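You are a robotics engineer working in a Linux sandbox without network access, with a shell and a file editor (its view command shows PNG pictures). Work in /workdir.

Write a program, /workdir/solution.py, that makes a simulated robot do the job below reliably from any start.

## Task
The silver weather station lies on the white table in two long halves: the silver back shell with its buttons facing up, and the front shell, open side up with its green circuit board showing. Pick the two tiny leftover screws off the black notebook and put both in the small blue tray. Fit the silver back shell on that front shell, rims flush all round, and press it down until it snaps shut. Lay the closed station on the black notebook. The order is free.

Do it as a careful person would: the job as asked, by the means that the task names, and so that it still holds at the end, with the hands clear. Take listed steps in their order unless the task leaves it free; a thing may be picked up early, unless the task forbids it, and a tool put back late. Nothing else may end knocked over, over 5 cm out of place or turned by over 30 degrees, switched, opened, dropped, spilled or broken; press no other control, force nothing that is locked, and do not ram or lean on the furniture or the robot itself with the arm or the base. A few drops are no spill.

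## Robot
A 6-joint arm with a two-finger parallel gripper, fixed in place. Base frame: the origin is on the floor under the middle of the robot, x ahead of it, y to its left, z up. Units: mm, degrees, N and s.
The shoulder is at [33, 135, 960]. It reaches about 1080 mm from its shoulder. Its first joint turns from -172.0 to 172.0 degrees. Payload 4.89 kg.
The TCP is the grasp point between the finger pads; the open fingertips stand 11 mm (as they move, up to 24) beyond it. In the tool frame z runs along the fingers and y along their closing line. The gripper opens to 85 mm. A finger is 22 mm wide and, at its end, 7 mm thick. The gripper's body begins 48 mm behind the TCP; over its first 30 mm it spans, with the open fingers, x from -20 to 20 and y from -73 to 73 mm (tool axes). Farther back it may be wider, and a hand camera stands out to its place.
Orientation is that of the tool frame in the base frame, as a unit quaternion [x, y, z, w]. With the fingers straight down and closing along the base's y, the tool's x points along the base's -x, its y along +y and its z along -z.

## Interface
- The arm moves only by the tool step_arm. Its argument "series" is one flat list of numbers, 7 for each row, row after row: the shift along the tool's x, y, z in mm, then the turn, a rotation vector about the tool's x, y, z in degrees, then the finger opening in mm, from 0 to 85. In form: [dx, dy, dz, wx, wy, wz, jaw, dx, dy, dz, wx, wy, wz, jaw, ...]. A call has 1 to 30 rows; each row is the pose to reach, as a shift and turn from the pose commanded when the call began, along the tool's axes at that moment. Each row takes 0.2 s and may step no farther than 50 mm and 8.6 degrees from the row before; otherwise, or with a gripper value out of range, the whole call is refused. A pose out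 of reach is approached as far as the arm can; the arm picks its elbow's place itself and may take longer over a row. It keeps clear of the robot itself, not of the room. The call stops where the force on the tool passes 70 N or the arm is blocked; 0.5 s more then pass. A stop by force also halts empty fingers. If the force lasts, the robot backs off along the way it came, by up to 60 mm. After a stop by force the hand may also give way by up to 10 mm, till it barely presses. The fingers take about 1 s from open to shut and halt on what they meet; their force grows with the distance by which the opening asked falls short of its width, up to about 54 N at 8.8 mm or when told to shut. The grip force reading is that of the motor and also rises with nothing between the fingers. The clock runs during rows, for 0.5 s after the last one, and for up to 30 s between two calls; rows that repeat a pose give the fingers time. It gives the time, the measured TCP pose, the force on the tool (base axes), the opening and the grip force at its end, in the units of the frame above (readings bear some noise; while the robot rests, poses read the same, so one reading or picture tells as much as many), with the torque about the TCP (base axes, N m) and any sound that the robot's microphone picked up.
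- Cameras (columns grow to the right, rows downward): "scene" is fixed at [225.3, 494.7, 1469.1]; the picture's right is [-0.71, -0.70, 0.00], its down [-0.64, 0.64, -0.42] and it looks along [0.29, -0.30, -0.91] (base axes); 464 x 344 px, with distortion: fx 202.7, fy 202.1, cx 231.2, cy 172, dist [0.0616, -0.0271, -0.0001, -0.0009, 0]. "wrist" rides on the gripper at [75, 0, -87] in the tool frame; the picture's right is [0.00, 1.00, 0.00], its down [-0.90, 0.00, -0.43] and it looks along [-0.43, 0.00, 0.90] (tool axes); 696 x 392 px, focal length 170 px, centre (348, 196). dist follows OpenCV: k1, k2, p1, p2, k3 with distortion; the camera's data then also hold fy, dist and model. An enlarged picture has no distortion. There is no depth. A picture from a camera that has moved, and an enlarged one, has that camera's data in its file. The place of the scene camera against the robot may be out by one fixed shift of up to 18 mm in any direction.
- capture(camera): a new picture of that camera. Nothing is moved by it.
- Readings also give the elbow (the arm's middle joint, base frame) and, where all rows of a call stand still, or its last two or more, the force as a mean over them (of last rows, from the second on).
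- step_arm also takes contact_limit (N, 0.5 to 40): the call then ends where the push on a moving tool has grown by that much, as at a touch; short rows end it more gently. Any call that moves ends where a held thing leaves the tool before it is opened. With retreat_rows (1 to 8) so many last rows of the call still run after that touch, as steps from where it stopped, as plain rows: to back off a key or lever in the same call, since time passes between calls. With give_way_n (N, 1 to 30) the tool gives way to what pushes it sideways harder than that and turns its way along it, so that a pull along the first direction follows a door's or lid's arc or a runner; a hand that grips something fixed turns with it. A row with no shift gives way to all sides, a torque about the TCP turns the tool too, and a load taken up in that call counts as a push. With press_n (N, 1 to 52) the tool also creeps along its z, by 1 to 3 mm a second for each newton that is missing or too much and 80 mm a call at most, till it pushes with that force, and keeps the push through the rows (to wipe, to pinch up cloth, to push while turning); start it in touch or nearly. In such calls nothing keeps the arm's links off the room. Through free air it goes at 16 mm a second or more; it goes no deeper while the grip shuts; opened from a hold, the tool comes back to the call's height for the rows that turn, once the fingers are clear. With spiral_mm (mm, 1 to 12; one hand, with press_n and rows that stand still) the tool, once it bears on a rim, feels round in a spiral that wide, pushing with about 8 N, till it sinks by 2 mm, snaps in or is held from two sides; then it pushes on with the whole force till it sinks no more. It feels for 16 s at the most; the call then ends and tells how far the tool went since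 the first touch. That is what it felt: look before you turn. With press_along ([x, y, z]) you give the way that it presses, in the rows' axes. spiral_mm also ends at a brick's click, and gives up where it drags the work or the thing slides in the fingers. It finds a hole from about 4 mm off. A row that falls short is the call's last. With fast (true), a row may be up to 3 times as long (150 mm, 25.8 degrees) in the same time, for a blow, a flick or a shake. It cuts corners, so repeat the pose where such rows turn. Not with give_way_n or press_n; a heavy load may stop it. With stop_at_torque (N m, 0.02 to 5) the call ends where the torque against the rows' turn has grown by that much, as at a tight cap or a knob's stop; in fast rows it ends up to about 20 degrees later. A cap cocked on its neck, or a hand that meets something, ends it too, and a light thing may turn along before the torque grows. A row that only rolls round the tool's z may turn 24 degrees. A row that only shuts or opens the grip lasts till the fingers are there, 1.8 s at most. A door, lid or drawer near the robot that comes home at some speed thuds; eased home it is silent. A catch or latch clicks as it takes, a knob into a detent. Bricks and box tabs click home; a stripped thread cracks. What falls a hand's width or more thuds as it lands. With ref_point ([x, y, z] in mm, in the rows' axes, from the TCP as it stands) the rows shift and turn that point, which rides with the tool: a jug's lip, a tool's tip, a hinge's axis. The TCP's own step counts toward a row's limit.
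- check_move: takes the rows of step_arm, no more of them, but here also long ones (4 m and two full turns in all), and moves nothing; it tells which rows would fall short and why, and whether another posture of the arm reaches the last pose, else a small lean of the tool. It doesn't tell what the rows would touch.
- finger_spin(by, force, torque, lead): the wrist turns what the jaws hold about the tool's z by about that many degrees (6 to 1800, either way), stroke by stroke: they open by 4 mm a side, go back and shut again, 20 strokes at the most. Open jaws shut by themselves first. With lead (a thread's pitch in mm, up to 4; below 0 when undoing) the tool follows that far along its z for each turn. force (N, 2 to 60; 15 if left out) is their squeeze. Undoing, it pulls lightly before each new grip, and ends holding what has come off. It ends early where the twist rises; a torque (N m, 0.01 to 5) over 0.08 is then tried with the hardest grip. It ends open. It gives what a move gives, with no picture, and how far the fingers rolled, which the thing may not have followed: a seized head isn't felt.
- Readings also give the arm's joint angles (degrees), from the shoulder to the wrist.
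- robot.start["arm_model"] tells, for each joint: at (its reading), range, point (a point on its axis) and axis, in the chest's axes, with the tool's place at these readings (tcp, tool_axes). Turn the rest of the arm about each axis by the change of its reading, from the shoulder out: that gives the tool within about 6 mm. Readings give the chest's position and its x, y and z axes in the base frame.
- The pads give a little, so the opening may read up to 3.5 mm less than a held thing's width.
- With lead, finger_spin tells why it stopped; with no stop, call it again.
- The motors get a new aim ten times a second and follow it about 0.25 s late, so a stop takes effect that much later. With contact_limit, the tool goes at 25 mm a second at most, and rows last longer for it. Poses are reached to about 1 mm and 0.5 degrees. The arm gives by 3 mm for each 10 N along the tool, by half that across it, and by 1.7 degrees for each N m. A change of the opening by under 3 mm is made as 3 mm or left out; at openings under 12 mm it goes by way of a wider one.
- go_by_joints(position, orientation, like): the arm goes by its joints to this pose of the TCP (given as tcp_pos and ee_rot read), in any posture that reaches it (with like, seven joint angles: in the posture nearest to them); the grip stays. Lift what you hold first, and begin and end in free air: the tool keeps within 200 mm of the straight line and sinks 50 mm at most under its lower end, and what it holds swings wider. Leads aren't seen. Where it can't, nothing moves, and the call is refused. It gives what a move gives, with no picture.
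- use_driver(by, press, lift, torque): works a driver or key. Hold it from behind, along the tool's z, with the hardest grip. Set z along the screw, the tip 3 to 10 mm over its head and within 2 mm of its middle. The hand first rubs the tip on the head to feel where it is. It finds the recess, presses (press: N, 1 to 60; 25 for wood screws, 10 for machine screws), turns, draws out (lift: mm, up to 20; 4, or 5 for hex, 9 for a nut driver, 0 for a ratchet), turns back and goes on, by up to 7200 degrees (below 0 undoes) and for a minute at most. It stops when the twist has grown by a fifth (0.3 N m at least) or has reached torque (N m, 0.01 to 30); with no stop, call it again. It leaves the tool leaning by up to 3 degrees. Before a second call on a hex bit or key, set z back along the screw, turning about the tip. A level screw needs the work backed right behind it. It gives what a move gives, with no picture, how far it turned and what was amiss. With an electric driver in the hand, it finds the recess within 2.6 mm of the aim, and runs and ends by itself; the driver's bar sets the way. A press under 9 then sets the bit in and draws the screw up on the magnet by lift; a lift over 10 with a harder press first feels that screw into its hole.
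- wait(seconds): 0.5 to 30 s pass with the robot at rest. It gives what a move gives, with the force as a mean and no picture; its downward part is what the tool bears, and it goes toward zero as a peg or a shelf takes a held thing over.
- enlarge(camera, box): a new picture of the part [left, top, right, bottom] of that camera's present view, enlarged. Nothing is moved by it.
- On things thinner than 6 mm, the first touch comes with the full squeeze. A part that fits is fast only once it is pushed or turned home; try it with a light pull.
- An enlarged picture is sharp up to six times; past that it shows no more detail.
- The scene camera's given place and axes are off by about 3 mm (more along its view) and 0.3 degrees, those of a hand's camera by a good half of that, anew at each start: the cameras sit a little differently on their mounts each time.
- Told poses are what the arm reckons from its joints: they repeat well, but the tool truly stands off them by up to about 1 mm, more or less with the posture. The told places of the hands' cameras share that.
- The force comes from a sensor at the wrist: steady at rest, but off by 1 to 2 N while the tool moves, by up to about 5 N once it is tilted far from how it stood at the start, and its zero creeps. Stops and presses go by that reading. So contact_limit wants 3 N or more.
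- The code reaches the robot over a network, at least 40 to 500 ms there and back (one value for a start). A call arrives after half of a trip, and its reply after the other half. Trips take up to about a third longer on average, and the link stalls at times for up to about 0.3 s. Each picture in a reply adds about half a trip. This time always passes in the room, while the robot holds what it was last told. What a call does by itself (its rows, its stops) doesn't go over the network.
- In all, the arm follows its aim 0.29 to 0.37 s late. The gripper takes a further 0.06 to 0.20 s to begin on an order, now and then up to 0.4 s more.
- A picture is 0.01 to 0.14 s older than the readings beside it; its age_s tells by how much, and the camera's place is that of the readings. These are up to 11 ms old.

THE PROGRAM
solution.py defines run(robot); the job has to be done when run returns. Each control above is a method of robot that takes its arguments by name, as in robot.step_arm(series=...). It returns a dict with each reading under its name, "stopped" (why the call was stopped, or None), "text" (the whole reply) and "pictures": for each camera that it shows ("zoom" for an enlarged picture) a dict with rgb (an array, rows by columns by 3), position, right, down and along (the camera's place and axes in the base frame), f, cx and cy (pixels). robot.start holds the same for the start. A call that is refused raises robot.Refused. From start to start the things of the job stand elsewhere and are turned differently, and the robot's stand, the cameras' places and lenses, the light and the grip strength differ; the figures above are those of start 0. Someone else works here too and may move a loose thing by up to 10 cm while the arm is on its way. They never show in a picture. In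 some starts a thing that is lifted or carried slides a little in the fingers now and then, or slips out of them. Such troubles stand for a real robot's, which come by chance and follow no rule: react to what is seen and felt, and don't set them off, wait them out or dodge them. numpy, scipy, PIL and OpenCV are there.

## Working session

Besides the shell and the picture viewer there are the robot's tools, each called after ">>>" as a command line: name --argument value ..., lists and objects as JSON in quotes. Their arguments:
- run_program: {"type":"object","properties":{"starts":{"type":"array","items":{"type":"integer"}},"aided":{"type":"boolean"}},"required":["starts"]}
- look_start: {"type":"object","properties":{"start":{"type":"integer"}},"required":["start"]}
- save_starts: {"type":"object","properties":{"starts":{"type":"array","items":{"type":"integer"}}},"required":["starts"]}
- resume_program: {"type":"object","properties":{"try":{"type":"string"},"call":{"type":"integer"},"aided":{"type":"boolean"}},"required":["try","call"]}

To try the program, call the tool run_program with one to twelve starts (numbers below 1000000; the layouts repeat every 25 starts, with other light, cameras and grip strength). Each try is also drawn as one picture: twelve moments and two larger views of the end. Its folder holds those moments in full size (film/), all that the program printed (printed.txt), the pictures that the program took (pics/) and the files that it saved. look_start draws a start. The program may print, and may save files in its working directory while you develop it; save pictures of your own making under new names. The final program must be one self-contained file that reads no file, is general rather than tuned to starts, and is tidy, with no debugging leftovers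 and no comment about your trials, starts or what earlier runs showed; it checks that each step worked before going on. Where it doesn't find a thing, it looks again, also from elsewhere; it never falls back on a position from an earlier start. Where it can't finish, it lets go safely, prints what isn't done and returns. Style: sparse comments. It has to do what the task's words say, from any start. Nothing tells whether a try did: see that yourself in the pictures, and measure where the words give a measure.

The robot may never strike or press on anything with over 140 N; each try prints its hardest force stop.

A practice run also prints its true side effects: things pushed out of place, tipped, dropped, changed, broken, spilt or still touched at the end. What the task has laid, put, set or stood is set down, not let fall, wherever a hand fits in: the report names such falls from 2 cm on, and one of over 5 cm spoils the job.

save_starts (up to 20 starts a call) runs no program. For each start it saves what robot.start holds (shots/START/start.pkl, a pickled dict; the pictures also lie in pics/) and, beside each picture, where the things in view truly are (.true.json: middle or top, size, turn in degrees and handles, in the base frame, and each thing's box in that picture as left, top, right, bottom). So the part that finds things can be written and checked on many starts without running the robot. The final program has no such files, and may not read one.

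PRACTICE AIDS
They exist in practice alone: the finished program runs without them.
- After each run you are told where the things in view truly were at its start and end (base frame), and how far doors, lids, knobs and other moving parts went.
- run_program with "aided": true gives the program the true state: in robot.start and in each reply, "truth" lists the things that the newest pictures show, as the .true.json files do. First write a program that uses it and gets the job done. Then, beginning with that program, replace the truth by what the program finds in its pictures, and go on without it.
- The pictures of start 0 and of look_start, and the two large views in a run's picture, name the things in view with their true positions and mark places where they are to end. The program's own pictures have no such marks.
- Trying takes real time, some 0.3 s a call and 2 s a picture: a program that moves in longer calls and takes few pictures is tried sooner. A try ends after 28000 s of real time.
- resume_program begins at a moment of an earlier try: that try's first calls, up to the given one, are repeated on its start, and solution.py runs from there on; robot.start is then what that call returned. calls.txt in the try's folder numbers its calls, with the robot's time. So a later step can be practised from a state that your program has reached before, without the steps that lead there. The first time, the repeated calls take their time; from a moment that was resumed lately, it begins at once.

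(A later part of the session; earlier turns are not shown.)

>>> run_program --starts '[0,1,2,3,4,5,6,7,8,9,10,11]' --aided true

```text
start 0: the program ran to its end; ended at 22 s after 17 calls; force stops 0; side effects: none; picture: runs/012_start0/film.png
truly, at the start (base frame, mm): screw tray middle [720.0, 652.0, 770.0], turned -144.0 degrees; silver weather station middle [566.0, 495.0, 767.0], turned -45.0 degrees; notebook middle [750.0, 283.0, 766.0], turned 45.0 degrees
truly, at the end (base frame, mm): screw tray middle [720.0, 652.0, 770.0], turned -144.0 degrees; silver weather station middle [566.0, 495.0, 767.0], turned -45.0 degrees; notebook middle [750.0, 283.0, 766.0], turned 45.0 degrees; stand cord middle [865.0, 501.0, 765.0]; grey station talk button middle [769.0, 791.0, 786.0], slid to -0.0 (shut 0.0, open 1.0); grey station battery cover middle [873.0, 719.0, 762.0], turned -109.0 degrees; silver station back shell middle [354.0, 707.0, 770.0], turned -45.0 degrees; grey station front shell middle [755.0, 909.0, 784.0], turned -83.0 degrees; weather station stand middle [603.0, 921.0, 789.0], turned -89.0 degrees; grey station back shell middle [780.0, 897.0, 769.0], turned -78.0 degrees; toffee bag middle [916.0, 823.0, 769.0]; silver station battery cover middle [303.0, 758.0, 779.0], turned -45.0 degrees; cross-head screwdriver middle [449.0, 866.0, 769.0], turned -25.0 degrees; rechargeable battery middle [1014.0, 660.0, 771.0], turned 50.0 degrees; rechargeable tray middle [1029.0, 647.0, 767.0], turned -42.0 degrees; battery charger middle [1015.0, 449.0, 773.0], turned -41.0 degrees
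truly, parts that move: silver station alarm button slides from 0 (shut) to 1 (open) mm: -0 at the start, -0 to -0 on the way, -0 at the end; silver station hour button slides from 0 (shut) to 1 (open) mm: -0 at the start, -0 to -0 on the way, -0 at the end; silver station unit button slides from 0 (shut) to 1 (open) mm: -0 at the start, -0 to -0 on the way, -0 at the end; silver station channel button slides from 0 (shut) to 1 (open) mm: -0 at the start, -0 to -0 on the way, -0 at the end; tester button slides from 0 (shut) to 1 (open) mm: -0 at the start, -0 to -0 on the way, -0 at the end; charger start button slides from 0 (shut) to 1 (open) mm: -0 at the start, -0 to -0 on the way, -0 at the end; silver station talk button slides from 0 (shut) to 1 (open) mm: -0 at the start, -0 to -0 on the way, -0 at the end; grey station talk button slides from 0 (shut) to 1 (open) mm: -0 at the start, -0 to -0 on the way, -0 at the end

start 1: the program ran to its end; ended at 23 s after 17 calls; force stops 0; side effects: none; picture: runs/012_start1/film.png
truly, at the start (base frame, mm): screw tray middle [540.0, 643.0, 768.0], turned 38.0 degrees; silver weather station middle [495.0, 495.0, 767.0], turned -45.0 degrees; notebook middle [679.0, 283.0, 766.0], turned 45.0 degrees; silver station back shell middle [283.0, 707.0, 770.0], turned -45.0 degrees
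truly, at the end (base frame, mm): screw tray middle [540.0, 643.0, 768.0], turned 38.0 degrees; silver weather station middle [495.0, 495.0, 767.0], turned -45.0 degrees; notebook middle [679.0, 283.0, 766.0], turned 45.0 degrees; silver station channel button middle [328.0, 688.0, 777.0], slid to -0.0 (shut 0.0, open 1.0); silver station unit button middle [319.0, 680.0, 778.0], slid to -0.0 (shut 0.0, open 1.0); silver station hour button middle [311.0, 671.0, 778.0], slid to -0.0 (shut 0.0, open 1.0); silver station alarm button middle [302.0, 663.0, 778.0], slid to -0.0 (shut 0.0, open 1.0); silver station back shell middle [283.0, 707.0, 770.0], turned -45.0 degrees; silver station battery cover middle [232.0, 758.0, 779.0], turned -45.0 degrees; stand cord middle [794.0, 501.0, 765.0]; cross-head screwdriver middle [378.0, 866.0, 769.0], turned -25.0 degrees; dried glue crumb middle [620.0, 872.0, 761.0], turned -45.0 degrees; dried glue crumb middle [623.0, 880.0, 761.0], turned -45.0 degrees; weather station stand middle [532.0, 921.0, 789.0], turned -89.0 degrees; grey station battery cover middle [802.0, 719.0, 762.0], turned -109.0 degrees; grey station front shell middle [684.0, 909.0, 784.0], turned -83.0 degrees
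truly, parts that move: silver station alarm button slides from 0 (shut) to 1 (open) mm: -0 at the start, -0 to -0 on the way, -0 at the end; silver station hour button slides from 0 (shut) to 1 (open) mm: -0 at the start, -0 to -0 on the way, -0 at the end; silver station unit button slides from 0 (shut) to 1 (open) mm: -0 at the start, -0 to -0 on the way, -0 at the end; silver station channel button slides from 0 (shut) to 1 (open) mm: -0 at the start, -0 to -0 on the way, -0 at the end; tester button slides from 0 (shut) to 1 (open) mm: -0 at the start, -0 to -0 on the way, -0 at the end; charger start button slides from 0 (shut) to 1 (open) mm: -0 at the start, -0 to -0 on the way, -0 at the end; silver station talk button slides from 0 (shut) to 1 (open) mm: -0 at the start, -0 to -0 on the way, -0 at the end; grey station talk button slides from 0 (shut) to 1 (open) mm: -0 at the start, -0 to -0 on the way, -0 at the end

start 2: the program ran to its end; ended at 28 s after 17 calls; force stops 0; side effects: none; picture: runs/012_start2/film.png
truly, at the start (base frame, mm): screw tray middle [828.0, 404.0, 769.0], turned 48.0 degrees; silver weather station middle [530.0, 530.0, 767.0], turned -45.0 degrees; notebook middle [714.0, 318.0, 766.0], turned 45.0 degrees; silver station back shell middle [318.0, 743.0, 770.0], turned -45.0 degrees; silver station battery cover middle [268.0, 793.0, 779.0], turned -45.0 degrees
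truly, at the end (base frame, mm): screw tray middle [828.0, 404.0, 769.0], turned 48.0 degrees; case screw middle [666.0, 318.0, 774.0], turned -45.0 degrees; silver weather station middle [530.0, 530.0, 767.0], turned -45.0 degrees; notebook middle [714.0, 318.0, 766.0], turned 45.0 degrees; silver station talk button middle [614.0, 447.0, 768.0], slid to -0.0 (shut 0.0, open 1.0); stand cord middle [829.0, 536.0, 765.0]; battery charger middle [979.0, 484.0, 773.0], turned -41.0 degrees; sponge middle [1096.0, 537.0, 776.0]; grey station battery cover middle [838.0, 755.0, 762.0], turned -109.0 degrees; rechargeable battery middle [1008.0, 669.0, 771.0], turned 45.0 degrees; rechargeable tray middle [993.0, 682.0, 767.0], turned -42.0 degrees; stand adapter plug middle [1155.0, 231.0, 890.0], turned -135.0 degrees; battery charger cord middle [1154.0, 360.0, 779.0]
truly, parts that move: silver station channel button slides from 0 (shut) to 1 (open) mm: -0 at the start, -0 to -0 on the way, -0 at the end; silver station unit button slides from 0 (shut) to 1 (open) mm: -0 at the start, -0 to -0 on the way, -0 at the end; silver station hour button slides from 0 (shut) to 1 (open) mm: -0 at the start, -0 to -0 on the way, -0 at the end; silver station alarm button slides from 0 (shut) to 1 (open) mm: -0 at the start, -0 to -0 on the way, -0 at the end; charger start button slides from 0 (shut) to 1 (open) mm: -0 at the start, -0 to -0 on the way, -0 at the end; silver station talk button slides from 0 (shut) to 1 (open) mm: -0 at the start, -0 to -0 on the way, -0 at the end; charger second slot spring slides from 0 (shut) to 2 (open) mm: -0 at the start, -0 to -0 on the way, -0 at the end; charger first slot spring slides from 0 (shut) to 2 (open) mm: -0 at the start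, -0 to -0 on the way, -0 at the end

start 3: the program ran to its end; ended at 24 s after 17 calls; force stops 0; side effects: none; picture: runs/012_start3/film.png
truly, at the start (base frame, mm): screw tray middle [569.0, 701.0, 768.0], turned -22.0 degrees; silver weather station middle [530.0, 530.0, 767.0], turned -45.0 degrees; notebook middle [714.0, 318.0, 766.0], turned 45.0 degrees
truly, at the end (base frame, mm): screw tray middle [569.0, 701.0, 768.0], turned -22.0 degrees; silver weather station middle [530.0, 530.0, 767.0], turned -45.0 degrees; notebook middle [714.0, 318.0, 766.0], turned 45.0 degrees; silver station channel button middle [363.0, 724.0, 777.0], slid to -0.0 (shut 0.0, open 1.0); silver station unit button middle [355.0, 715.0, 778.0], slid to -0.0 (shut 0.0, open 1.0); silver station hour button middle [346.0, 707.0, 778.0], slid to -0.0 (shut 0.0, open 1.0); silver station alarm button middle [338.0, 698.0, 778.0], slid to -0.0 (shut 0.0, open 1.0); silver station back shell middle [318.0, 743.0, 770.0], turned -45.0 degrees; silver station battery cover middle [268.0, 793.0, 779.0], turned -45.0 degrees; cross-head screwdriver middle [413.0, 901.0, 769.0], turned -25.0 degrees; stand cord middle [829.0, 536.0, 765.0]; weather station stand middle [568.0, 956.0, 789.0], turned -89.0 degrees; grey station battery cover middle [838.0, 755.0, 762.0], turned -109.0 degrees; grey station front shell middle [720.0, 944.0, 784.0], turned -83.0 degrees; grey station back shell middle [745.0, 932.0, 769.0], turned -78.0 degrees
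truly, parts that move: silver station channel button slides from 0 (shut) to 1 (open) mm: -0 at the start, -0 to -0 on the way, -0 at the end; silver station unit button slides from 0 (shut) to 1 (open) mm: -0 at the start, -0 to -0 on the way, -0 at the end; silver station hour button slides from 0 (shut) to 1 (open) mm: -0 at the start, -0 to -0 on the way, -0 at the end; silver station alarm button slides from 0 (shut) to 1 (open) mm: -0 at the start, -0 to -0 on the way, -0 at the end; charger start button slides from 0 (shut) to 1 (open) mm: -0 at the start, -0 to -0 on the way, -0 at the end; silver station talk button slides from 0 (shut) to 1 (open) mm: -0 at the start, -0 to -0 on the way, -0 at the end; grey station talk button slides from 0 (shut) to 1 (open) mm: -0 at the start, -0 to -0 on the way, -0 at the end

start 4: the program ran to its end; ended at 24 s after 17 calls; force stops 0; side effects: none; picture: runs/012_start4/film.png
truly, at the start (base frame, mm): screw tray middle [618.0, 677.0, 768.0], turned -54.0 degrees; silver weather station middle [601.0, 531.0, 767.0], turned -45.0 degrees; notebook middle [785.0, 319.0, 766.0], turned 45.0 degrees
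truly, at the end (base frame, mm): screw tray middle [618.0, 677.0, 768.0], turned -54.0 degrees; silver weather station middle [601.0, 531.0, 767.0], turned -45.0 degrees; notebook middle [785.0, 319.0, 766.0], turned 45.0 degrees; silver station unit button middle [425.0, 715.0, 778.0], slid to -0.0 (shut 0.0, open 1.0); silver station hour button middle [416.0, 707.0, 778.0], slid to -0.0 (shut 0.0, open 1.0); silver station channel button middle [433.0, 724.0, 777.0], slid to -0.0 (shut 0.0, open 1.0); silver station alarm button middle [408.0, 698.0, 778.0], slid to -0.0 (shut 0.0, open 1.0); silver station back shell middle [389.0, 743.0, 770.0], turned -45.0 degrees; silver station battery cover middle [338.0, 793.0, 779.0], turned -45.0 degrees; cross-head screwdriver middle [484.0, 901.0, 769.0], turned -25.0 degrees; stand cord middle [900.0, 536.0, 765.0]; weather station stand middle [638.0, 956.0, 789.0], turned -89.0 degrees; grey station battery cover middle [908.0, 755.0, 762.0], turned -109.0 degrees; grey station front shell middle [790.0, 944.0, 784.0], turned -83.0 degrees; grey station back shell middle [815.0, 932.0, 769.0], turned -78.0 degrees
truly, parts that move: silver station channel button slides from 0 (shut) to 1 (open) mm: -0 at the start, -0 to -0 on the way, -0 at the end; silver station unit button slides from 0 (shut) to 1 (open) mm: -0 at the start, -0 to -0 on the way, -0 at the end; silver station hour button slides from 0 (shut) to 1 (open) mm: -0 at the start, -0 to -0 on the way, -0 at the end; silver station alarm button slides from 0 (shut) to 1 (open) mm: -0 at the start, -0 to -0 on the way, -0 at the end; silver station talk button slides from 0 (shut) to 1 (open) mm: -0 at the start, -0 to -0 on the way, -0 at the end; charger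 start button slides from 0 (shut) to 1 (open) mm: -0 at the start, -0 to -0 on the way, -0 at the end; grey station talk button slides from 0 (shut) to 1 (open) mm: -0 at the start, -0 to -0 on the way, -0 at the end

start 5: the program ran to its end; ended at 26 s after 17 calls; force stops 0; side effects: none; picture: runs/012_start5/film.png
truly, at the start (base frame, mm): screw tray middle [601.0, 756.0, 768.0], turned -10.0 degrees; silver weather station middle [565.0, 566.0, 767.0], turned -45.0 degrees; notebook middle [749.0, 354.0, 766.0], turned 45.0 degrees
truly, at the end (base frame, mm): screw tray middle [601.0, 756.0, 768.0], turned -10.0 degrees; silver weather station middle [565.0, 566.0, 767.0], turned -45.0 degrees; notebook middle [749.0, 354.0, 766.0], turned 45.0 degrees; silver station channel button middle [398.0, 759.0, 777.0], slid to -0.0 (shut 0.0, open 1.0); silver station unit button middle [390.0, 751.0, 778.0], slid to -0.0 (shut 0.0, open 1.0); silver station hour button middle [381.0, 742.0, 778.0], slid to -0.0 (shut 0.0, open 1.0); silver station alarm button middle [373.0, 734.0, 778.0], slid to -0.0 (shut 0.0, open 1.0); silver station back shell middle [353.0, 778.0, 770.0], turned -45.0 degrees; silver station battery cover middle [303.0, 829.0, 779.0], turned -45.0 degrees; cross-head screwdriver middle [448.0, 937.0, 769.0], turned -25.0 degrees; weather station stand middle [603.0, 992.0, 789.0], turned -89.0 degrees; stand cord middle [865.0, 572.0, 765.0]; grey station front shell middle [755.0, 980.0, 784.0], turned -83.0 degrees; grey station back shell middle [780.0, 968.0, 769.0], turned -78.0 degrees
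truly, parts that move: silver station channel button slides from 0 (shut) to 1 (open) mm: -0 at the start, -0 to -0 on the way, -0 at the end; silver station unit button slides from 0 (shut) to 1 (open) mm: -0 at the start, -0 to -0 on the way, -0 at the end; silver station hour button slides from 0 (shut) to 1 (open) mm: -0 at the start, -0 to -0 on the way, -0 at the end; silver station alarm button slides from 0 (shut) to 1 (open) mm: -0 at the start, -0 to -0 on the way, -0 at the end; silver station talk button slides from 0 (shut) to 1 (open) mm: -0 at the start, -0 to -0 on the way, -0 at the end; charger start button slides from 0 (shut) to 1 (open) mm: -0 at the start, -0 to -0 on the way, -0 at the end; grey station talk button slides from 0 (shut) to 1 (open) mm: -0 at the start, -0 to -0 on the way, -0 at the end

start 6: the program ran to its end; ended at 25 s after 17 calls; force stops 0; side effects: none; picture: runs/012_start6/film.png
truly, at the start (base frame, mm): screw tray middle [555.0, 777.0, 768.0], turned 55.0 degrees; silver weather station middle [566.0, 566.0, 767.0], turned -45.0 degrees; notebook middle [750.0, 354.0, 766.0], turned 45.0 degrees; silver station battery cover middle [303.0, 829.0, 779.0], turned -45.0 degrees; silver station back shell middle [354.0, 778.0, 770.0], turned -45.0 degrees
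truly, at the end (base frame, mm): screw tray middle [555.0, 777.0, 768.0], turned 55.0 degrees; silver weather station middle [566.0, 566.0, 767.0], turned -45.0 degrees; notebook middle [750.0, 354.0, 766.0], turned 45.0 degrees; silver station channel button middle [398.0, 759.0, 777.0], slid to -0.0 (shut 0.0, open 1.0); silver station unit button middle [390.0, 751.0, 778.0], slid to -0.0 (shut 0.0, open 1.0); silver station hour button middle [381.0, 742.0, 778.0], slid to -0.0 (shut 0.0, open 1.0); silver station alarm button middle [373.0, 734.0, 778.0], slid to -0.0 (shut 0.0, open 1.0); silver station back shell middle [354.0, 778.0, 770.0], turned -45.0 degrees; silver station battery cover middle [303.0, 829.0, 779.0], turned -45.0 degrees; cross-head screwdriver middle [449.0, 937.0, 769.0], turned -25.0 degrees; weather station stand middle [603.0, 991.0, 789.0], turned -89.0 degrees; grey station front shell middle [755.0, 979.0, 784.0], turned -83.0 degrees; stand cord middle [865.0, 571.0, 765.0]; grey station battery cover middle [873.0, 790.0, 762.0], turned -109.0 degrees; grey station back shell middle [780.0, 967.0, 769.0], turned -78.0 degrees; outdoor sensor middle [424.0, 1110.0, 773.0], turned -37.0 degrees
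truly, parts that move: silver station channel button slides from 0 (shut) to 1 (open) mm: -0 at the start, -0 to -0 on the way, -0 at the end; silver station unit button slides from 0 (shut) to 1 (open) mm: -0 at the start, -0 to -0 on the way, -0 at the end; silver station hour button slides from 0 (shut) to 1 (open) mm: -0 at the start, -0 to -0 on the way, -0 at the end; silver station alarm button slides from 0 (shut) to 1 (open) mm: -0 at the start, -0 to -0 on the way, -0 at the end; silver station talk button slides from 0 (shut) to 1 (open) mm: -0 at the start, -0 to -0 on the way, -0 at the end; charger start button slides from 0 (shut) to 1 (open) mm: -0 at the start, -0 to -0 on the way, -0 at the end; grey station talk button slides from 0 (shut) to 1 (open) mm: -0 at the start, -0 to -0 on the way, -0 at the end

start 7: the program ran to its end; ended at 22 s after 17 calls; force stops 0; side effects: none; picture: runs/012_start7/film.png
truly, at the start (base frame, mm): screw tray middle [709.0, 570.0, 768.0], turned -118.0 degrees; silver weather station middle [530.0, 530.0, 767.0], turned -45.0 degrees; notebook middle [714.0, 318.0, 766.0], turned 45.0 degrees; silver station back shell middle [318.0, 743.0, 770.0], turned -45.0 degrees
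truly, at the end (base frame, mm): case screw middle [758.0, 311.0, 774.0], turned -45.0 degrees; screw tray middle [709.0, 570.0, 768.0], turned -118.0 degrees; case screw middle [666.0, 318.0, 774.0], turned -45.0 degrees; silver weather station middle [530.0, 530.0, 767.0], turned -45.0 degrees; notebook middle [714.0, 318.0, 766.0], turned 45.0 degrees; stand cord middle [829.0, 536.0, 765.0]; grey station battery cover middle [838.0, 755.0, 762.0], turned -109.0 degrees; battery charger middle [979.0, 484.0, 773.0], turned -41.0 degrees; silver station back shell middle [318.0, 743.0, 770.0], turned -45.0 degrees; rechargeable battery middle [979.0, 696.0, 771.0], turned 50.0 degrees; rechargeable tray middle [993.0, 682.0, 767.0], turned -42.0 degrees; rechargeable battery middle [1008.0, 669.0, 771.0], turned 45.0 degrees
truly, parts that move: silver station channel button slides from 0 (shut) to 1 (open) mm: -0 at the start, -0 to -0 on the way, -0 at the end; silver station unit button slides from 0 (shut) to 1 (open) mm: -0 at the start, -0 to -0 on the way, -0 at the end; silver station hour button slides from 0 (shut) to 1 (open) mm: -0 at the start, -0 to -0 on the way, -0 at the end; silver station alarm button slides from 0 (shut) to 1 (open) mm: -0 at the start, -0 to -0 on the way, -0 at the end; charger start button slides from 0 (shut) to 1 (open) mm: -0 at the start, -0 to -0 on the way, -0 at the end; silver station talk button slides from 0 (shut) to 1 (open) mm: -0 at the start, -0 to -0 on the way, -0 at the end

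start 8: the program ran to its end; ended at 25 s after 17 calls; force stops 0; side effects: none; picture: runs/012_start8/film.png
truly, at the start (base frame, mm): screw tray middle [813.0, 581.0, 768.0], turned 27.0 degrees; silver weather station middle [495.0, 495.0, 767.0], turned -45.0 degrees; notebook middle [679.0, 283.0, 766.0], turned 45.0 degrees; silver station back shell middle [283.0, 707.0, 770.0], turned -45.0 degrees; silver station battery cover middle [232.0, 758.0, 779.0], turned -45.0 degrees; cross-head screwdriver middle [378.0, 866.0, 769.0], turned -25.0 degrees
truly, at the end (base frame, mm): screw tray middle [813.0, 581.0, 768.0], turned 27.0 degrees; silver weather station middle [495.0, 495.0, 767.0], turned -45.0 degrees; notebook middle [679.0, 283.0, 766.0], turned 45.0 degrees; stand cord middle [794.0, 501.0, 765.0]; grey station battery cover middle [802.0, 719.0, 762.0], turned -109.0 degrees; battery charger middle [944.0, 449.0, 773.0], turned -41.0 degrees; charger start button middle [960.0, 416.0, 788.0], slid to -0.0 (shut 0.0, open 1.0); rechargeable battery middle [943.0, 660.0, 771.0], turned 50.0 degrees; grey station talk button middle [698.0, 791.0, 786.0], slid to -0.0 (shut 0.0, open 1.0); rechargeable tray middle [958.0, 647.0, 767.0], turned -42.0 degrees; rechargeable battery middle [973.0, 634.0, 771.0], turned 45.0 degrees; toffee bag middle [845.0, 823.0, 769.0]; sponge middle [1061.0, 502.0, 776.0]; grey station back shell middle [709.0, 897.0, 769.0], turned -78.0 degrees; grey station front shell middle [684.0, 909.0, 784.0], turned -83.0 degrees
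truly, parts that move: silver station alarm button slides from 0 (shut) to 1 (open) mm: -0 at the start, -0 to -0 on the way, -0 at the end; silver station hour button slides from 0 (shut) to 1 (open) mm: -0 at the start, -0 to -0 on the way, -0 at the end; silver station unit button slides from 0 (shut) to 1 (open) mm: -0 at the start, -0 to -0 on the way, -0 at the end; silver station channel button slides from 0 (shut) to 1 (open) mm: -0 at the start, -0 to -0 on the way, -0 at the end; tester button slides from 0 (shut) to 1 (open) mm: -0 at the start, -0 to -0 on the way, -0 at the end; charger start button slides from 0 (shut) to 1 (open) mm: -0 at the start, -0 to -0 on the way, -0 at the end; silver station talk button slides from 0 (shut) to 1 (open) mm: -0 at the start, -0 to -0 on the way, -0 at the end; charger second slot spring slides from 0 (shut) to 2 (open) mm: -0 at the start, -0 to -0 on the way, -0 at the end

start 9: the program ran to its end; ended at 22 s after 17 calls; force stops 0; side effects: none; picture: runs/012_start9/film.png
truly, at the start (base frame, mm): screw tray middle [827.0, 656.0, 770.0], turned -70.0 degrees; silver weather station middle [565.0, 566.0, 767.0], turned -45.0 degrees; notebook middle [749.0, 354.0, 766.0], turned 45.0 degrees
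truly, at the end (base frame, mm): screw tray middle [827.0, 656.0, 770.0], turned -70.0 degrees; silver weather station middle [565.0, 566.0, 767.0], turned -45.0 degrees; notebook middle [749.0, 354.0, 766.0], turned 45.0 degrees; stand cord middle [865.0, 572.0, 765.0]; grey station battery cover middle [873.0, 790.0, 762.0], turned -109.0 degrees; battery charger middle [1014.0, 520.0, 773.0], turned -41.0 degrees; charger start button middle [1031.0, 487.0, 788.0], slid to -0.0 (shut 0.0, open 1.0); rechargeable battery middle [1014.0, 732.0, 771.0], turned 50.0 degrees; rechargeable tray middle [1029.0, 718.0, 767.0], turned -42.0 degrees; rechargeable battery middle [1043.0, 705.0, 771.0], turned 45.0 degrees; toffee bag middle [916.0, 894.0, 769.0]; grey station back shell middle [780.0, 968.0, 769.0], turned -78.0 degrees; grey station front shell middle [755.0, 980.0, 784.0], turned -83.0 degrees; sponge middle [1131.0, 573.0, 776.0]; weather station stand middle [603.0, 992.0, 789.0], turned -89.0 degrees; silver station back shell middle [353.0, 778.0, 770.0], turned -45.0 degrees
truly, parts that move: silver station channel button slides from 0 (shut) to 1 (open) mm: -0 at the start, -0 to -0 on the way, -0 at the end; silver station unit button slides from 0 (shut) to 1 (open) mm: -0 at the start, -0 to -0 on the way, -0 at the end; silver station hour button slides from 0 (shut) to 1 (open) mm: -0 at the start, -0 to -0 on the way, -0 at the end; silver station alarm button slides from 0 (shut) to 1 (open) mm: -0 at the start, -0 to -0 on the way, -0 at the end; silver station talk button slides from 0 (shut) to 1 (open) mm: -0 at the start, -0 to -0 on the way, -0 at the end; charger start button slides from 0 (shut) to 1 (open) mm: -0 at the start, -0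 to -0 on the way, -0 at the end; charger second slot spring slides from 0 (shut) to 2 (open) mm: -0 at the start, -0 to -0 on the way, -0 at the end; charger first slot spring slides from 0 (shut) to 2 (open) mm: -0 at the start, -0 to -0 on the way, -0 at the end

start 10: the program ran to its end; ended at 23 s after 17 calls; force stops 0; side effects: none; picture: runs/012_start10/film.png
truly, at the start (base frame, mm): screw tray middle [623.0, 720.0, 770.0], turned 91.0 degrees; silver weather station middle [530.0, 531.0, 767.0], turned -45.0 degrees; notebook middle [714.0, 318.0, 766.0], turned 45.0 degrees; silver station back shell middle [318.0, 743.0, 770.0], turned -45.0 degrees
truly, at the end (base frame, mm): screw tray middle [623.0, 720.0, 770.0], turned 91.0 degrees; silver weather station middle [530.0, 531.0, 767.0], turned -45.0 degrees; notebook middle [714.0, 318.0, 766.0], turned 45.0 degrees; silver station channel button middle [363.0, 724.0, 777.0], slid to -0.0 (shut 0.0, open 1.0); silver station unit button middle [354.0, 715.0, 778.0], slid to -0.0 (shut 0.0, open 1.0); silver station hour button middle [346.0, 707.0, 778.0], slid to -0.0 (shut 0.0, open 1.0); silver station alarm button middle [337.0, 698.0, 778.0], slid to -0.0 (shut 0.0, open 1.0); silver station back shell middle [318.0, 743.0, 770.0], turned -45.0 degrees; dried glue crumb middle [655.0, 908.0, 761.0], turned -45.0 degrees; stand cord middle [829.0, 536.0, 765.0]; dried glue crumb middle [658.0, 916.0, 761.0], turned -45.0 degrees; grey station battery cover middle [838.0, 755.0, 762.0], turned -109.0 degrees; silver station battery cover middle [268.0, 793.0, 779.0], turned -45.0 degrees; weather station stand middle [567.0, 956.0, 789.0], turned -89.0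 degrees; cross-head screwdriver middle [413.0, 901.0, 769.0], turned -25.0 degrees; grey station front shell middle [719.0, 944.0, 784.0], turned -83.0 degrees
truly, parts that move: silver station channel button slides from 0 (shut) to 1 (open) mm: -0 at the start, -0 to -0 on the way, -0 at the end; silver station unit button slides from 0 (shut) to 1 (open) mm: -0 at the start, -0 to -0 on the way, -0 at the end; silver station hour button slides from 0 (shut) to 1 (open) mm: -0 at the start, -0 to -0 on the way, -0 at the end; silver station alarm button slides from 0 (shut) to 1 (open) mm: -0 at the start, -0 to -0 on the way, -0 at the end; charger start button slides from 0 (shut) to 1 (open) mm: -0 at the start, -0 to -0 on the way, -0 at the end; silver station talk button slides from 0 (shut) to 1 (open) mm: -0 at the start, -0 to -0 on the way, -0 at the end; grey station talk button slides from 0 (shut) to 1 (open) mm: -0 at the start, -0 to -0 on the way, -0 at the end; sensor send button slides from 0 (shut) to 1 (open) mm: -0 at the start, -0 to -0 on the way, -0 at the end

start 11: the program ran to its end; ended at 25 s after 17 calls; force stops 0; side effects: none; picture: runs/012_start11/film.png
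truly, at the start (base frame, mm): screw tray middle [542.0, 757.0, 768.0], turned -40.0 degrees; silver weather station middle [566.0, 566.0, 767.0], turned -45.0 degrees; notebook middle [750.0, 354.0, 766.0], turned 45.0 degrees
truly, at the end (base frame, mm): screw tray middle [542.0, 757.0, 768.0], turned -40.0 degrees; silver weather station middle [566.0, 566.0, 767.0], turned -45.0 degrees; notebook middle [750.0, 354.0, 766.0], turned 45.0 degrees; silver station unit button middle [390.0, 751.0, 778.0], slid to -0.0 (shut 0.0, open 1.0); silver station channel button middle [398.0, 759.0, 777.0], slid to -0.0 (shut 0.0, open 1.0); silver station hour button middle [381.0, 742.0, 778.0], slid to -0.0 (shut 0.0, open 1.0); silver station alarm button middle [373.0, 734.0, 778.0], slid to -0.0 (shut 0.0, open 1.0); silver station back shell middle [354.0, 778.0, 770.0], turned -45.0 degrees; silver station battery cover middle [303.0, 829.0, 779.0], turned -45.0 degrees; cross-head screwdriver middle [449.0, 937.0, 769.0], turned -25.0 degrees; weather station stand middle [603.0, 991.0, 789.0], turned -89.0 degrees; stand cord middle [865.0, 571.0, 765.0]; grey station front shell middle [755.0, 979.0, 784.0], turned -83.0 degrees; grey station battery cover middle [873.0, 790.0, 762.0], turned -109.0 degrees; grey station back shell middle [780.0, 967.0, 769.0], turned -78.0 degrees
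truly, parts that move: silver station channel button slides from 0 (shut) to 1 (open) mm: -0 at the start, -0 to -0 on the way, -0 at the end; silver station unit button slides from 0 (shut) to 1 (open) mm: -0 at the start, -0 to -0 on the way, -0 at the end; silver station hour button slides from 0 (shut) to 1 (open) mm: -0 at the start, -0 to -0 on the way, -0 at the end; silver station alarm button slides from 0 (shut) to 1 (open) mm: -0 at the start, -0 to -0 on the way, -0 at the end; silver station talk button slides from 0 (shut) to 1 (open) mm: -0 at the start, -0 to -0 on the way, -0 at the end; charger start button slides from 0 (shut) to 1 (open) mm: -0 at the start, -0 to -0 on the way, -0 at the end; grey station talk button slides from 0 (shut) to 1 (open) mm: -0 at the start, -0 to -0 on the way, -0 at the end
```

```bash
cd /workdir && cat > dev/v12.py <<'E'
import pickle,cv2,numpy as np
def L(s,t): return pickle.load(open(f'runs/012_start{s}/{t}.pkl','rb'))
rows=[]
for s in (2,5,8,10):
    rows.append(np.hstack([cv2.resize(L(s,t)['pic']['rgb'][:,:,::-1],(464,261),interpolation=cv2.INTER_AREA) for t in ('sv0','nb0','tray','shut')]))
cv2.imwrite('pics/a.png',np.vstack(rows))
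for s in range(12):
    T=L(s,'nb0')['truth']+L(s,'nb1')['truth']
    N=[t['centre'] for t in T if t['name']=='notebook'][0]
    print(s,sorted({tuple(np.subtract(t['centre'],N).tolist()) for t in T if t['name']=='case screw'}))
E
python3 dev/v12.py; cat runs/012_start*/printed.txt | grep short
```

```text
0 [(-49.0, 0.0, 8.0), (43.0, -7.0, 8.0)]
1 [(-48.0, 0.0, 8.0), (44.0, -7.0, 8.0)]
2 [(-48.0, 0.0, 8.0), (44.0, -7.0, 8.0)]
3 [(-48.0, 0.0, 8.0), (44.0, -7.0, 8.0)]
4 [(-48.0, -1.0, 8.0), (44.0, -8.0, 8.0)]
5 [(-48.0, 0.0, 8.0), (44.0, -7.0, 8.0)]
6 [(-49.0, -1.0, 8.0), (43.0, -8.0, 8.0)]
7 [(-48.0, 0.0, 8.0), (44.0, -7.0, 8.0)]
8 [(-48.0, 0.0, 8.0), (44.0, -7.0, 8.0)]
9 [(-48.0, 0.0, 8.0), (44.0, -7.0, 8.0)]
10 [(-48.0, 0.0, 8.0), (44.0, -7.0, 8.0)]
11 [(-49.0, -1.0, 8.0), (43.0, -8.0, 8.0)]
```

View /workdir/pics/a.png

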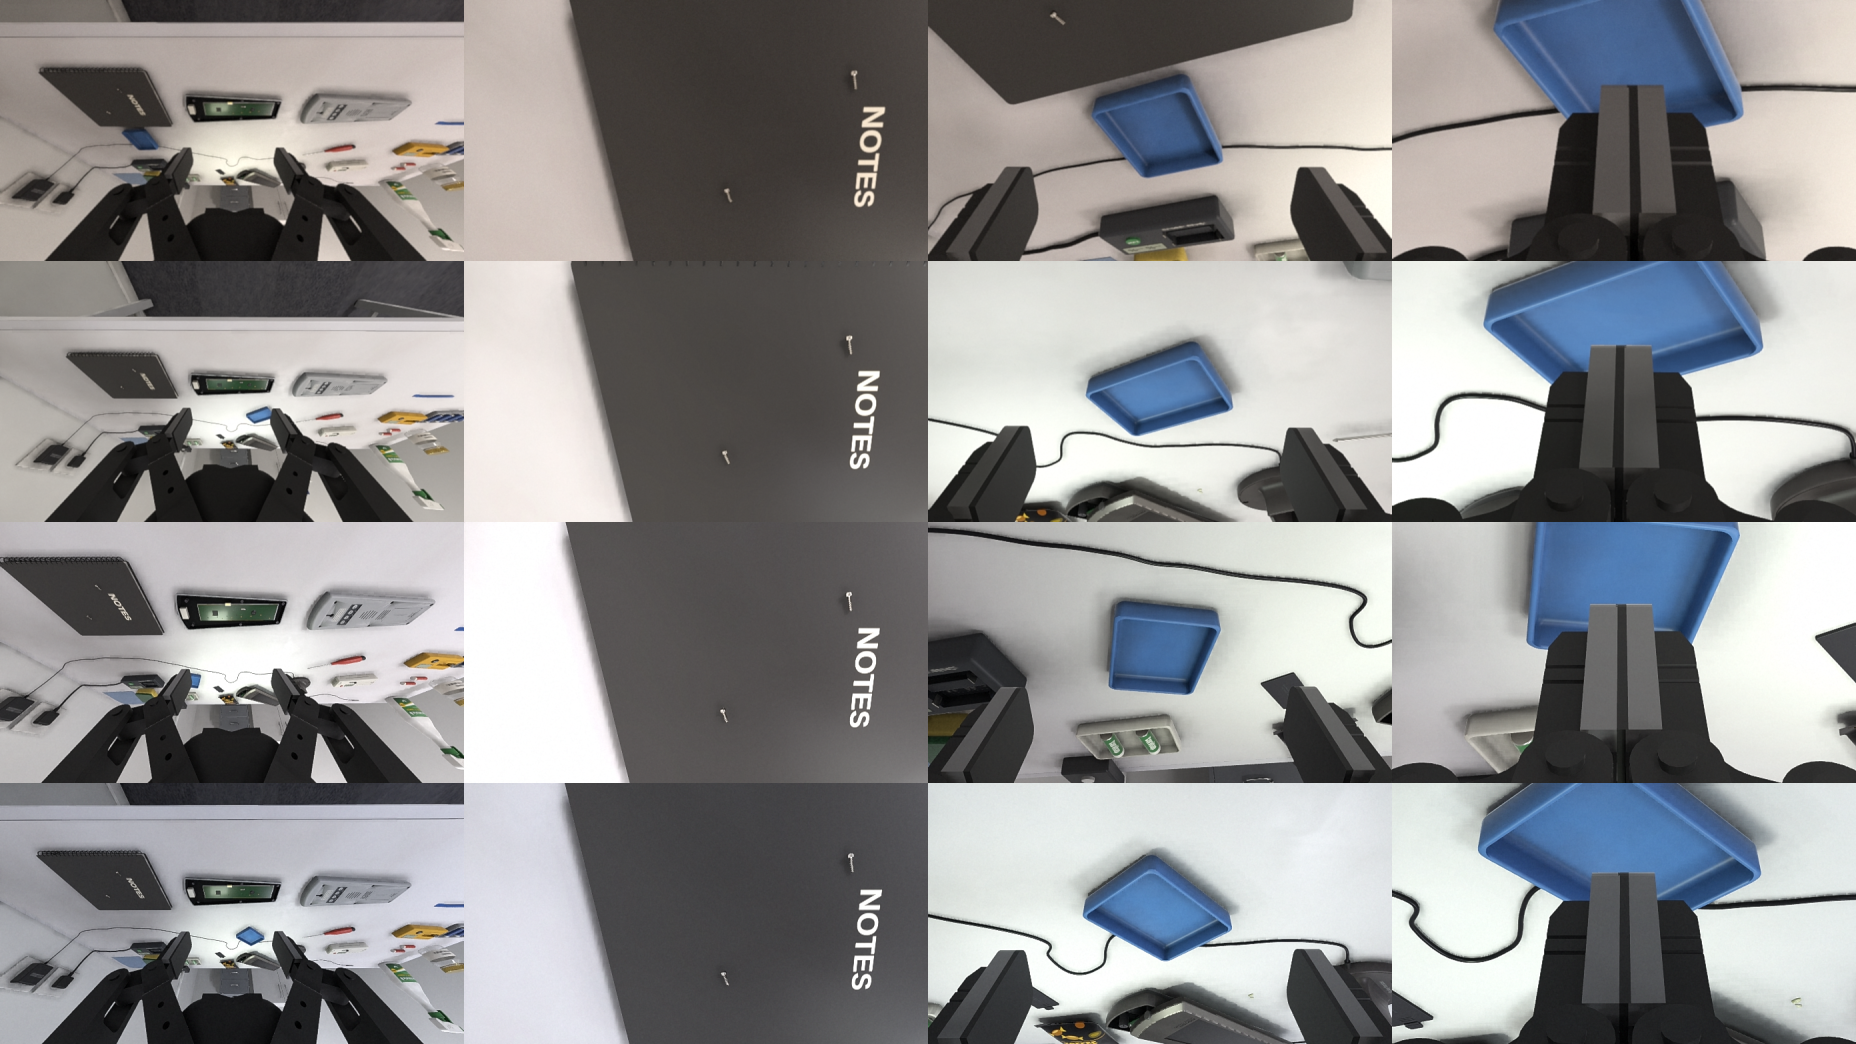

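```bash
cd /workdir && ls && ls dev && cat dev/base.py && cat dev/pose.py
```

```text
dev
mont.py
mont2.py
pics
runs
shots
solution.py
start0
ba.py
base.py
ex1.py
ex2.py
ex3.py
ex4.py
ex5.py
ex6.py
ex7.py
ex8.py
ex9.py
lamp.py
lamp2.py
ortho0.py
pose.py
show.py
v12.py
import numpy as np, cv2, pickle, json
from scipy.spatial.transform import Rotation as Rot

def down(yaw, tilt=0.0):
    """Tool axes with the fingers down and tool x at this bearing."""
    a = np.radians(yaw)
    x = np.array([np.cos(a), np.sin(a), 0.0]); z = np.array([0, 0, -1.0])
    R = np.column_stack([x, np.cross(z, x), z])
    return R @ Rot.from_rotvec([0, np.radians(tilt), 0]).as_matrix()

class Arm:
    def __init__(s, robot):
        s.r = robot; s.last = robot.start
        s.p = np.array(s.last['tcp_pos'], float); s.R = Rot.from_quat(s.last['ee_rot']).as_matrix()
        s.jaw = min(85.0, s.last['opening']); s.n = 0
    def move(s, p=None, R=None, jaw=None, step=45, turn=8, hold=0, **kw):
        p = s.p if p is None else np.array(p, float); R = s.R if R is None else R
        jaw = s.jaw if jaw is None else jaw
        d = s.R.T @ (p - s.p); w = np.degrees(Rot.from_matrix(s.R.T @ R).as_rotvec())
        n = int(max(1, np.ceil(np.linalg.norm(d) / step), np.ceil(np.linalg.norm(w) / turn)))
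        if n + hold > 30:
            s.move(s.p + (p - s.p) / 2, s.R @ Rot.from_rotvec(np.radians(w) / 2).as_matrix(), jaw, step, turn, 0, **kw)
            return s.move(p, R, jaw, step, turn, hold, **kw)
        rows = [[*(d * min(1, k / n)), *(w * min(1, k / n)), jaw] for k in range(1, n + hold + 1)]
        s.last = s.r.step_arm(series=[float(v) for r in rows for v in r], **kw)
        s.p, s.R, s.jaw = p, R, jaw
        if s.last['stopped']:
            s.p = np.array(s.last['tcp_pos'], float)
        return s.last
    def save(s, name, rep):
        pickle.dump({k: v for k, v in rep.items()}, open(name + '.pkl', 'wb'))

def brief(tag, r):
    print(tag, r['time_s'], r['tcp_pos'], r['contact_force'], r['ft_torque'], r['opening'], r['finger_force'], (r['stopped'] or '')[:40], [l[:200] for l in r['text'].split('\n') if not l.startswith(('time_s','tcp_pos','ee_rot','contact_f','ft_t','opening','finger_f','joint','elbow','chest','stopped in','mean force'))])

def proj(p, X):
    d = np.asarray(X, float) - p['position']
    z = d @ p['along']
    return np.stack([p['cx'] + p['f'] * (d @ p['right']) / z, p['cy'] + p['f'] * (d @ p['down']) / z], -1)

def unproj(p, uv, z):
    uv = np.asarray(uv, float)
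    d = p['along'] + ((uv[..., :1] - p['cx']) * p['right'] + (uv[..., 1:] - p['cy']) * p['down']) / p['f']
    return p['position'] + d * (z - p['position'][2]) / d[..., 2:]

def zoom_at(robot, a, X, half=58):
    r = a.last
    R = Rot.from_quat(r['ee_rot']).as_matrix()
    cam = dict(position=np.array(r['tcp_pos']) + R @ [75, 0, -87], right=R[:, 1], down=R @ [-0.9022, 0, -0.4313], along=R @ [-0.4313, 0, 0.9022], f=170.2, cx=348, cy=196)
    u, v = proj(cam, X)
    h = half * 392 / 696
    u = np.clip(u, half, 696 - half); v = np.clip(v, h, 392 - h)
    return robot.enlarge(camera='wrist', box=[int(u - half), int(v - h), int(u + half), int(v + h)])

from scipy.optimize import least_squares
RES = 0.125
def pattern(kind):
    a, b = {'post': (3.5, 3.5), 'hole': (3.5, 3.5), 'slits': (8, 13), 'grill': (16, 12), 'key': (5, 5), 'chip': (2.25, 1.75)}[kind]
    x, y = np.meshgrid(np.arange(-a, a + 1e-6, RES), np.arange(-b, b + 1e-6, RES))
    r = np.hypot(x, y)
    def bars(spec, w):
        return ~np.any([(abs(x - c) < w) & (abs(y) < h) for c, h in spec], 0)
    t = {'post': lambda: (r < 2.85) & (r > 0.75), 'hole': lambda: r > 2.55,
         'slits': lambda: bars([(c, 10.8) for c in (-6, -2, 2, 6)], 0.7),
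         'grill': lambda: bars([(s * c, h) for s in (1, -1) for c, h in ((13.75, 6.9), (8.25, 8.5), (2.75, 10))], 0.8),
         'key': lambda: (r > 3.8) & ~((x > 0) & (abs(y) < 1.6)),
         'chip': lambda: (abs(x) < 1.2) & (abs(y) < 0.75)}[kind]()
    return cv2.GaussianBlur(t.astype(np.float32), (0, 0), 1.2), a, b
PAT = {k: pattern(k) for k in ('post', 'hole', 'slits', 'grill', 'key', 'chip')}
SIX = [(x, s * y, 0) for x, y in ((-108, 21.74), (-22, 26.87), (92, 28)) for s in (1, -1)]
FRONT = [('post', p) for p in SIX] + [('chip', (x, y, -4.1)) for x, y in ((-88.85, 13.4), (-66.8, 5.4), (-44.83, 7.4), (-22.8, 9.4), (-0.8, 11.4), (21.2, 13.4))]
BACK = [('hole', p) for p in SIX] + [('slits', (-29.2, 0, 0)), ('grill', (2.66, 0, 0)), ('key', (81.95, 0, 0))]

def rectify(pic, R, t, xs, ys):
    X = t + xs[None, :, None] * R[:, 0] + ys[:, None, None] * R[:, 1]
    uv = (proj(pic, X) - 0.5).astype(np.float32)
    h, w = pic['rgb'].shape[:2]
    ok = (uv[..., 0] > 0) & (uv[..., 0] < w - 1) & (uv[..., 1] > 0) & (uv[..., 1] < h - 1)
    return cv2.remap(pic['rgb'], uv[..., 0], uv[..., 1], cv2.INTER_CUBIC), ok

def find_mark(pic, R, X, kind, s):
    t, a, b = PAT[kind]
    im, ok = rectify(pic, R, X, np.arange(-a - s, a + s + 1e-6, RES), np.arange(-b - s, b + s + 1e-6, RES))
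    if not ok.all(): return None
    c = cv2.matchTemplate(im.astype(np.float32).mean(2), t, cv2.TM_CCOEFF_NORMED)
    j, i = np.unravel_index(c.argmax(), c.shape)
    if c[j, i] < 0.8 or not (0 < i < c.shape[1] - 1 and 0 < j < c.shape[0] - 1): return None
    dx = (c[j, i + 1] - c[j, i - 1]) / 2 / (2 * c[j, i] - c[j, i + 1] - c[j, i - 1])
    dy = (c[j + 1, i] - c[j - 1, i]) / 2 / (2 * c[j, i] - c[j + 1, i] - c[j - 1, i])
    return proj(pic, X + R @ [(i + dx) * RES - s, (j + dy) * RES - s, 0])

def fit(pics, model, R, t, s0=4):
    for s in (s0, 1):
        obs = [(p, np.array(m, float), find_mark(p, R, t + R @ m, k, s)) for p in pics for k, m in model]
        obs = [o for o in obs if o[2] is not None]
        def pose(w): return R @ Rot.from_rotvec(w[:3] / 100).as_matrix(), t + w[3:]
        def rf(w):
            Q, c = pose(w)
            return np.concatenate([proj(p, c + Q @ m) - uv for p, m, uv in obs] + [w * 0.003])
        o = least_squares(rf, np.zeros(6), loss='soft_l1', f_scale=0.5)
        R, t = pose(o.x)
    print('   fit', len(obs), 'rms %.2f' % np.sqrt((o.fun[:-6] ** 2).mean()), t.round(2), Rot.from_matrix(R).as_euler('ZYX', degrees=True).round(2))
    return R, t
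def Rz(a): return Rot.from_euler('z', a, degrees=True).as_matrix()
def tool(r): return Rot.from_quat(r['ee_rot']).as_matrix(), np.array(r['tcp_pos'], float)
def pic_tool(p):
    M = np.column_stack([p['right'], p['down'], p['along']])
    C = np.column_stack([[0, 1, 0], [-0.9022, 0, -0.4313], [-0.4313, 0, 0.9022]])
    R = M @ C.T
    return R, p['position'] - R @ [75, 0, -87]
```

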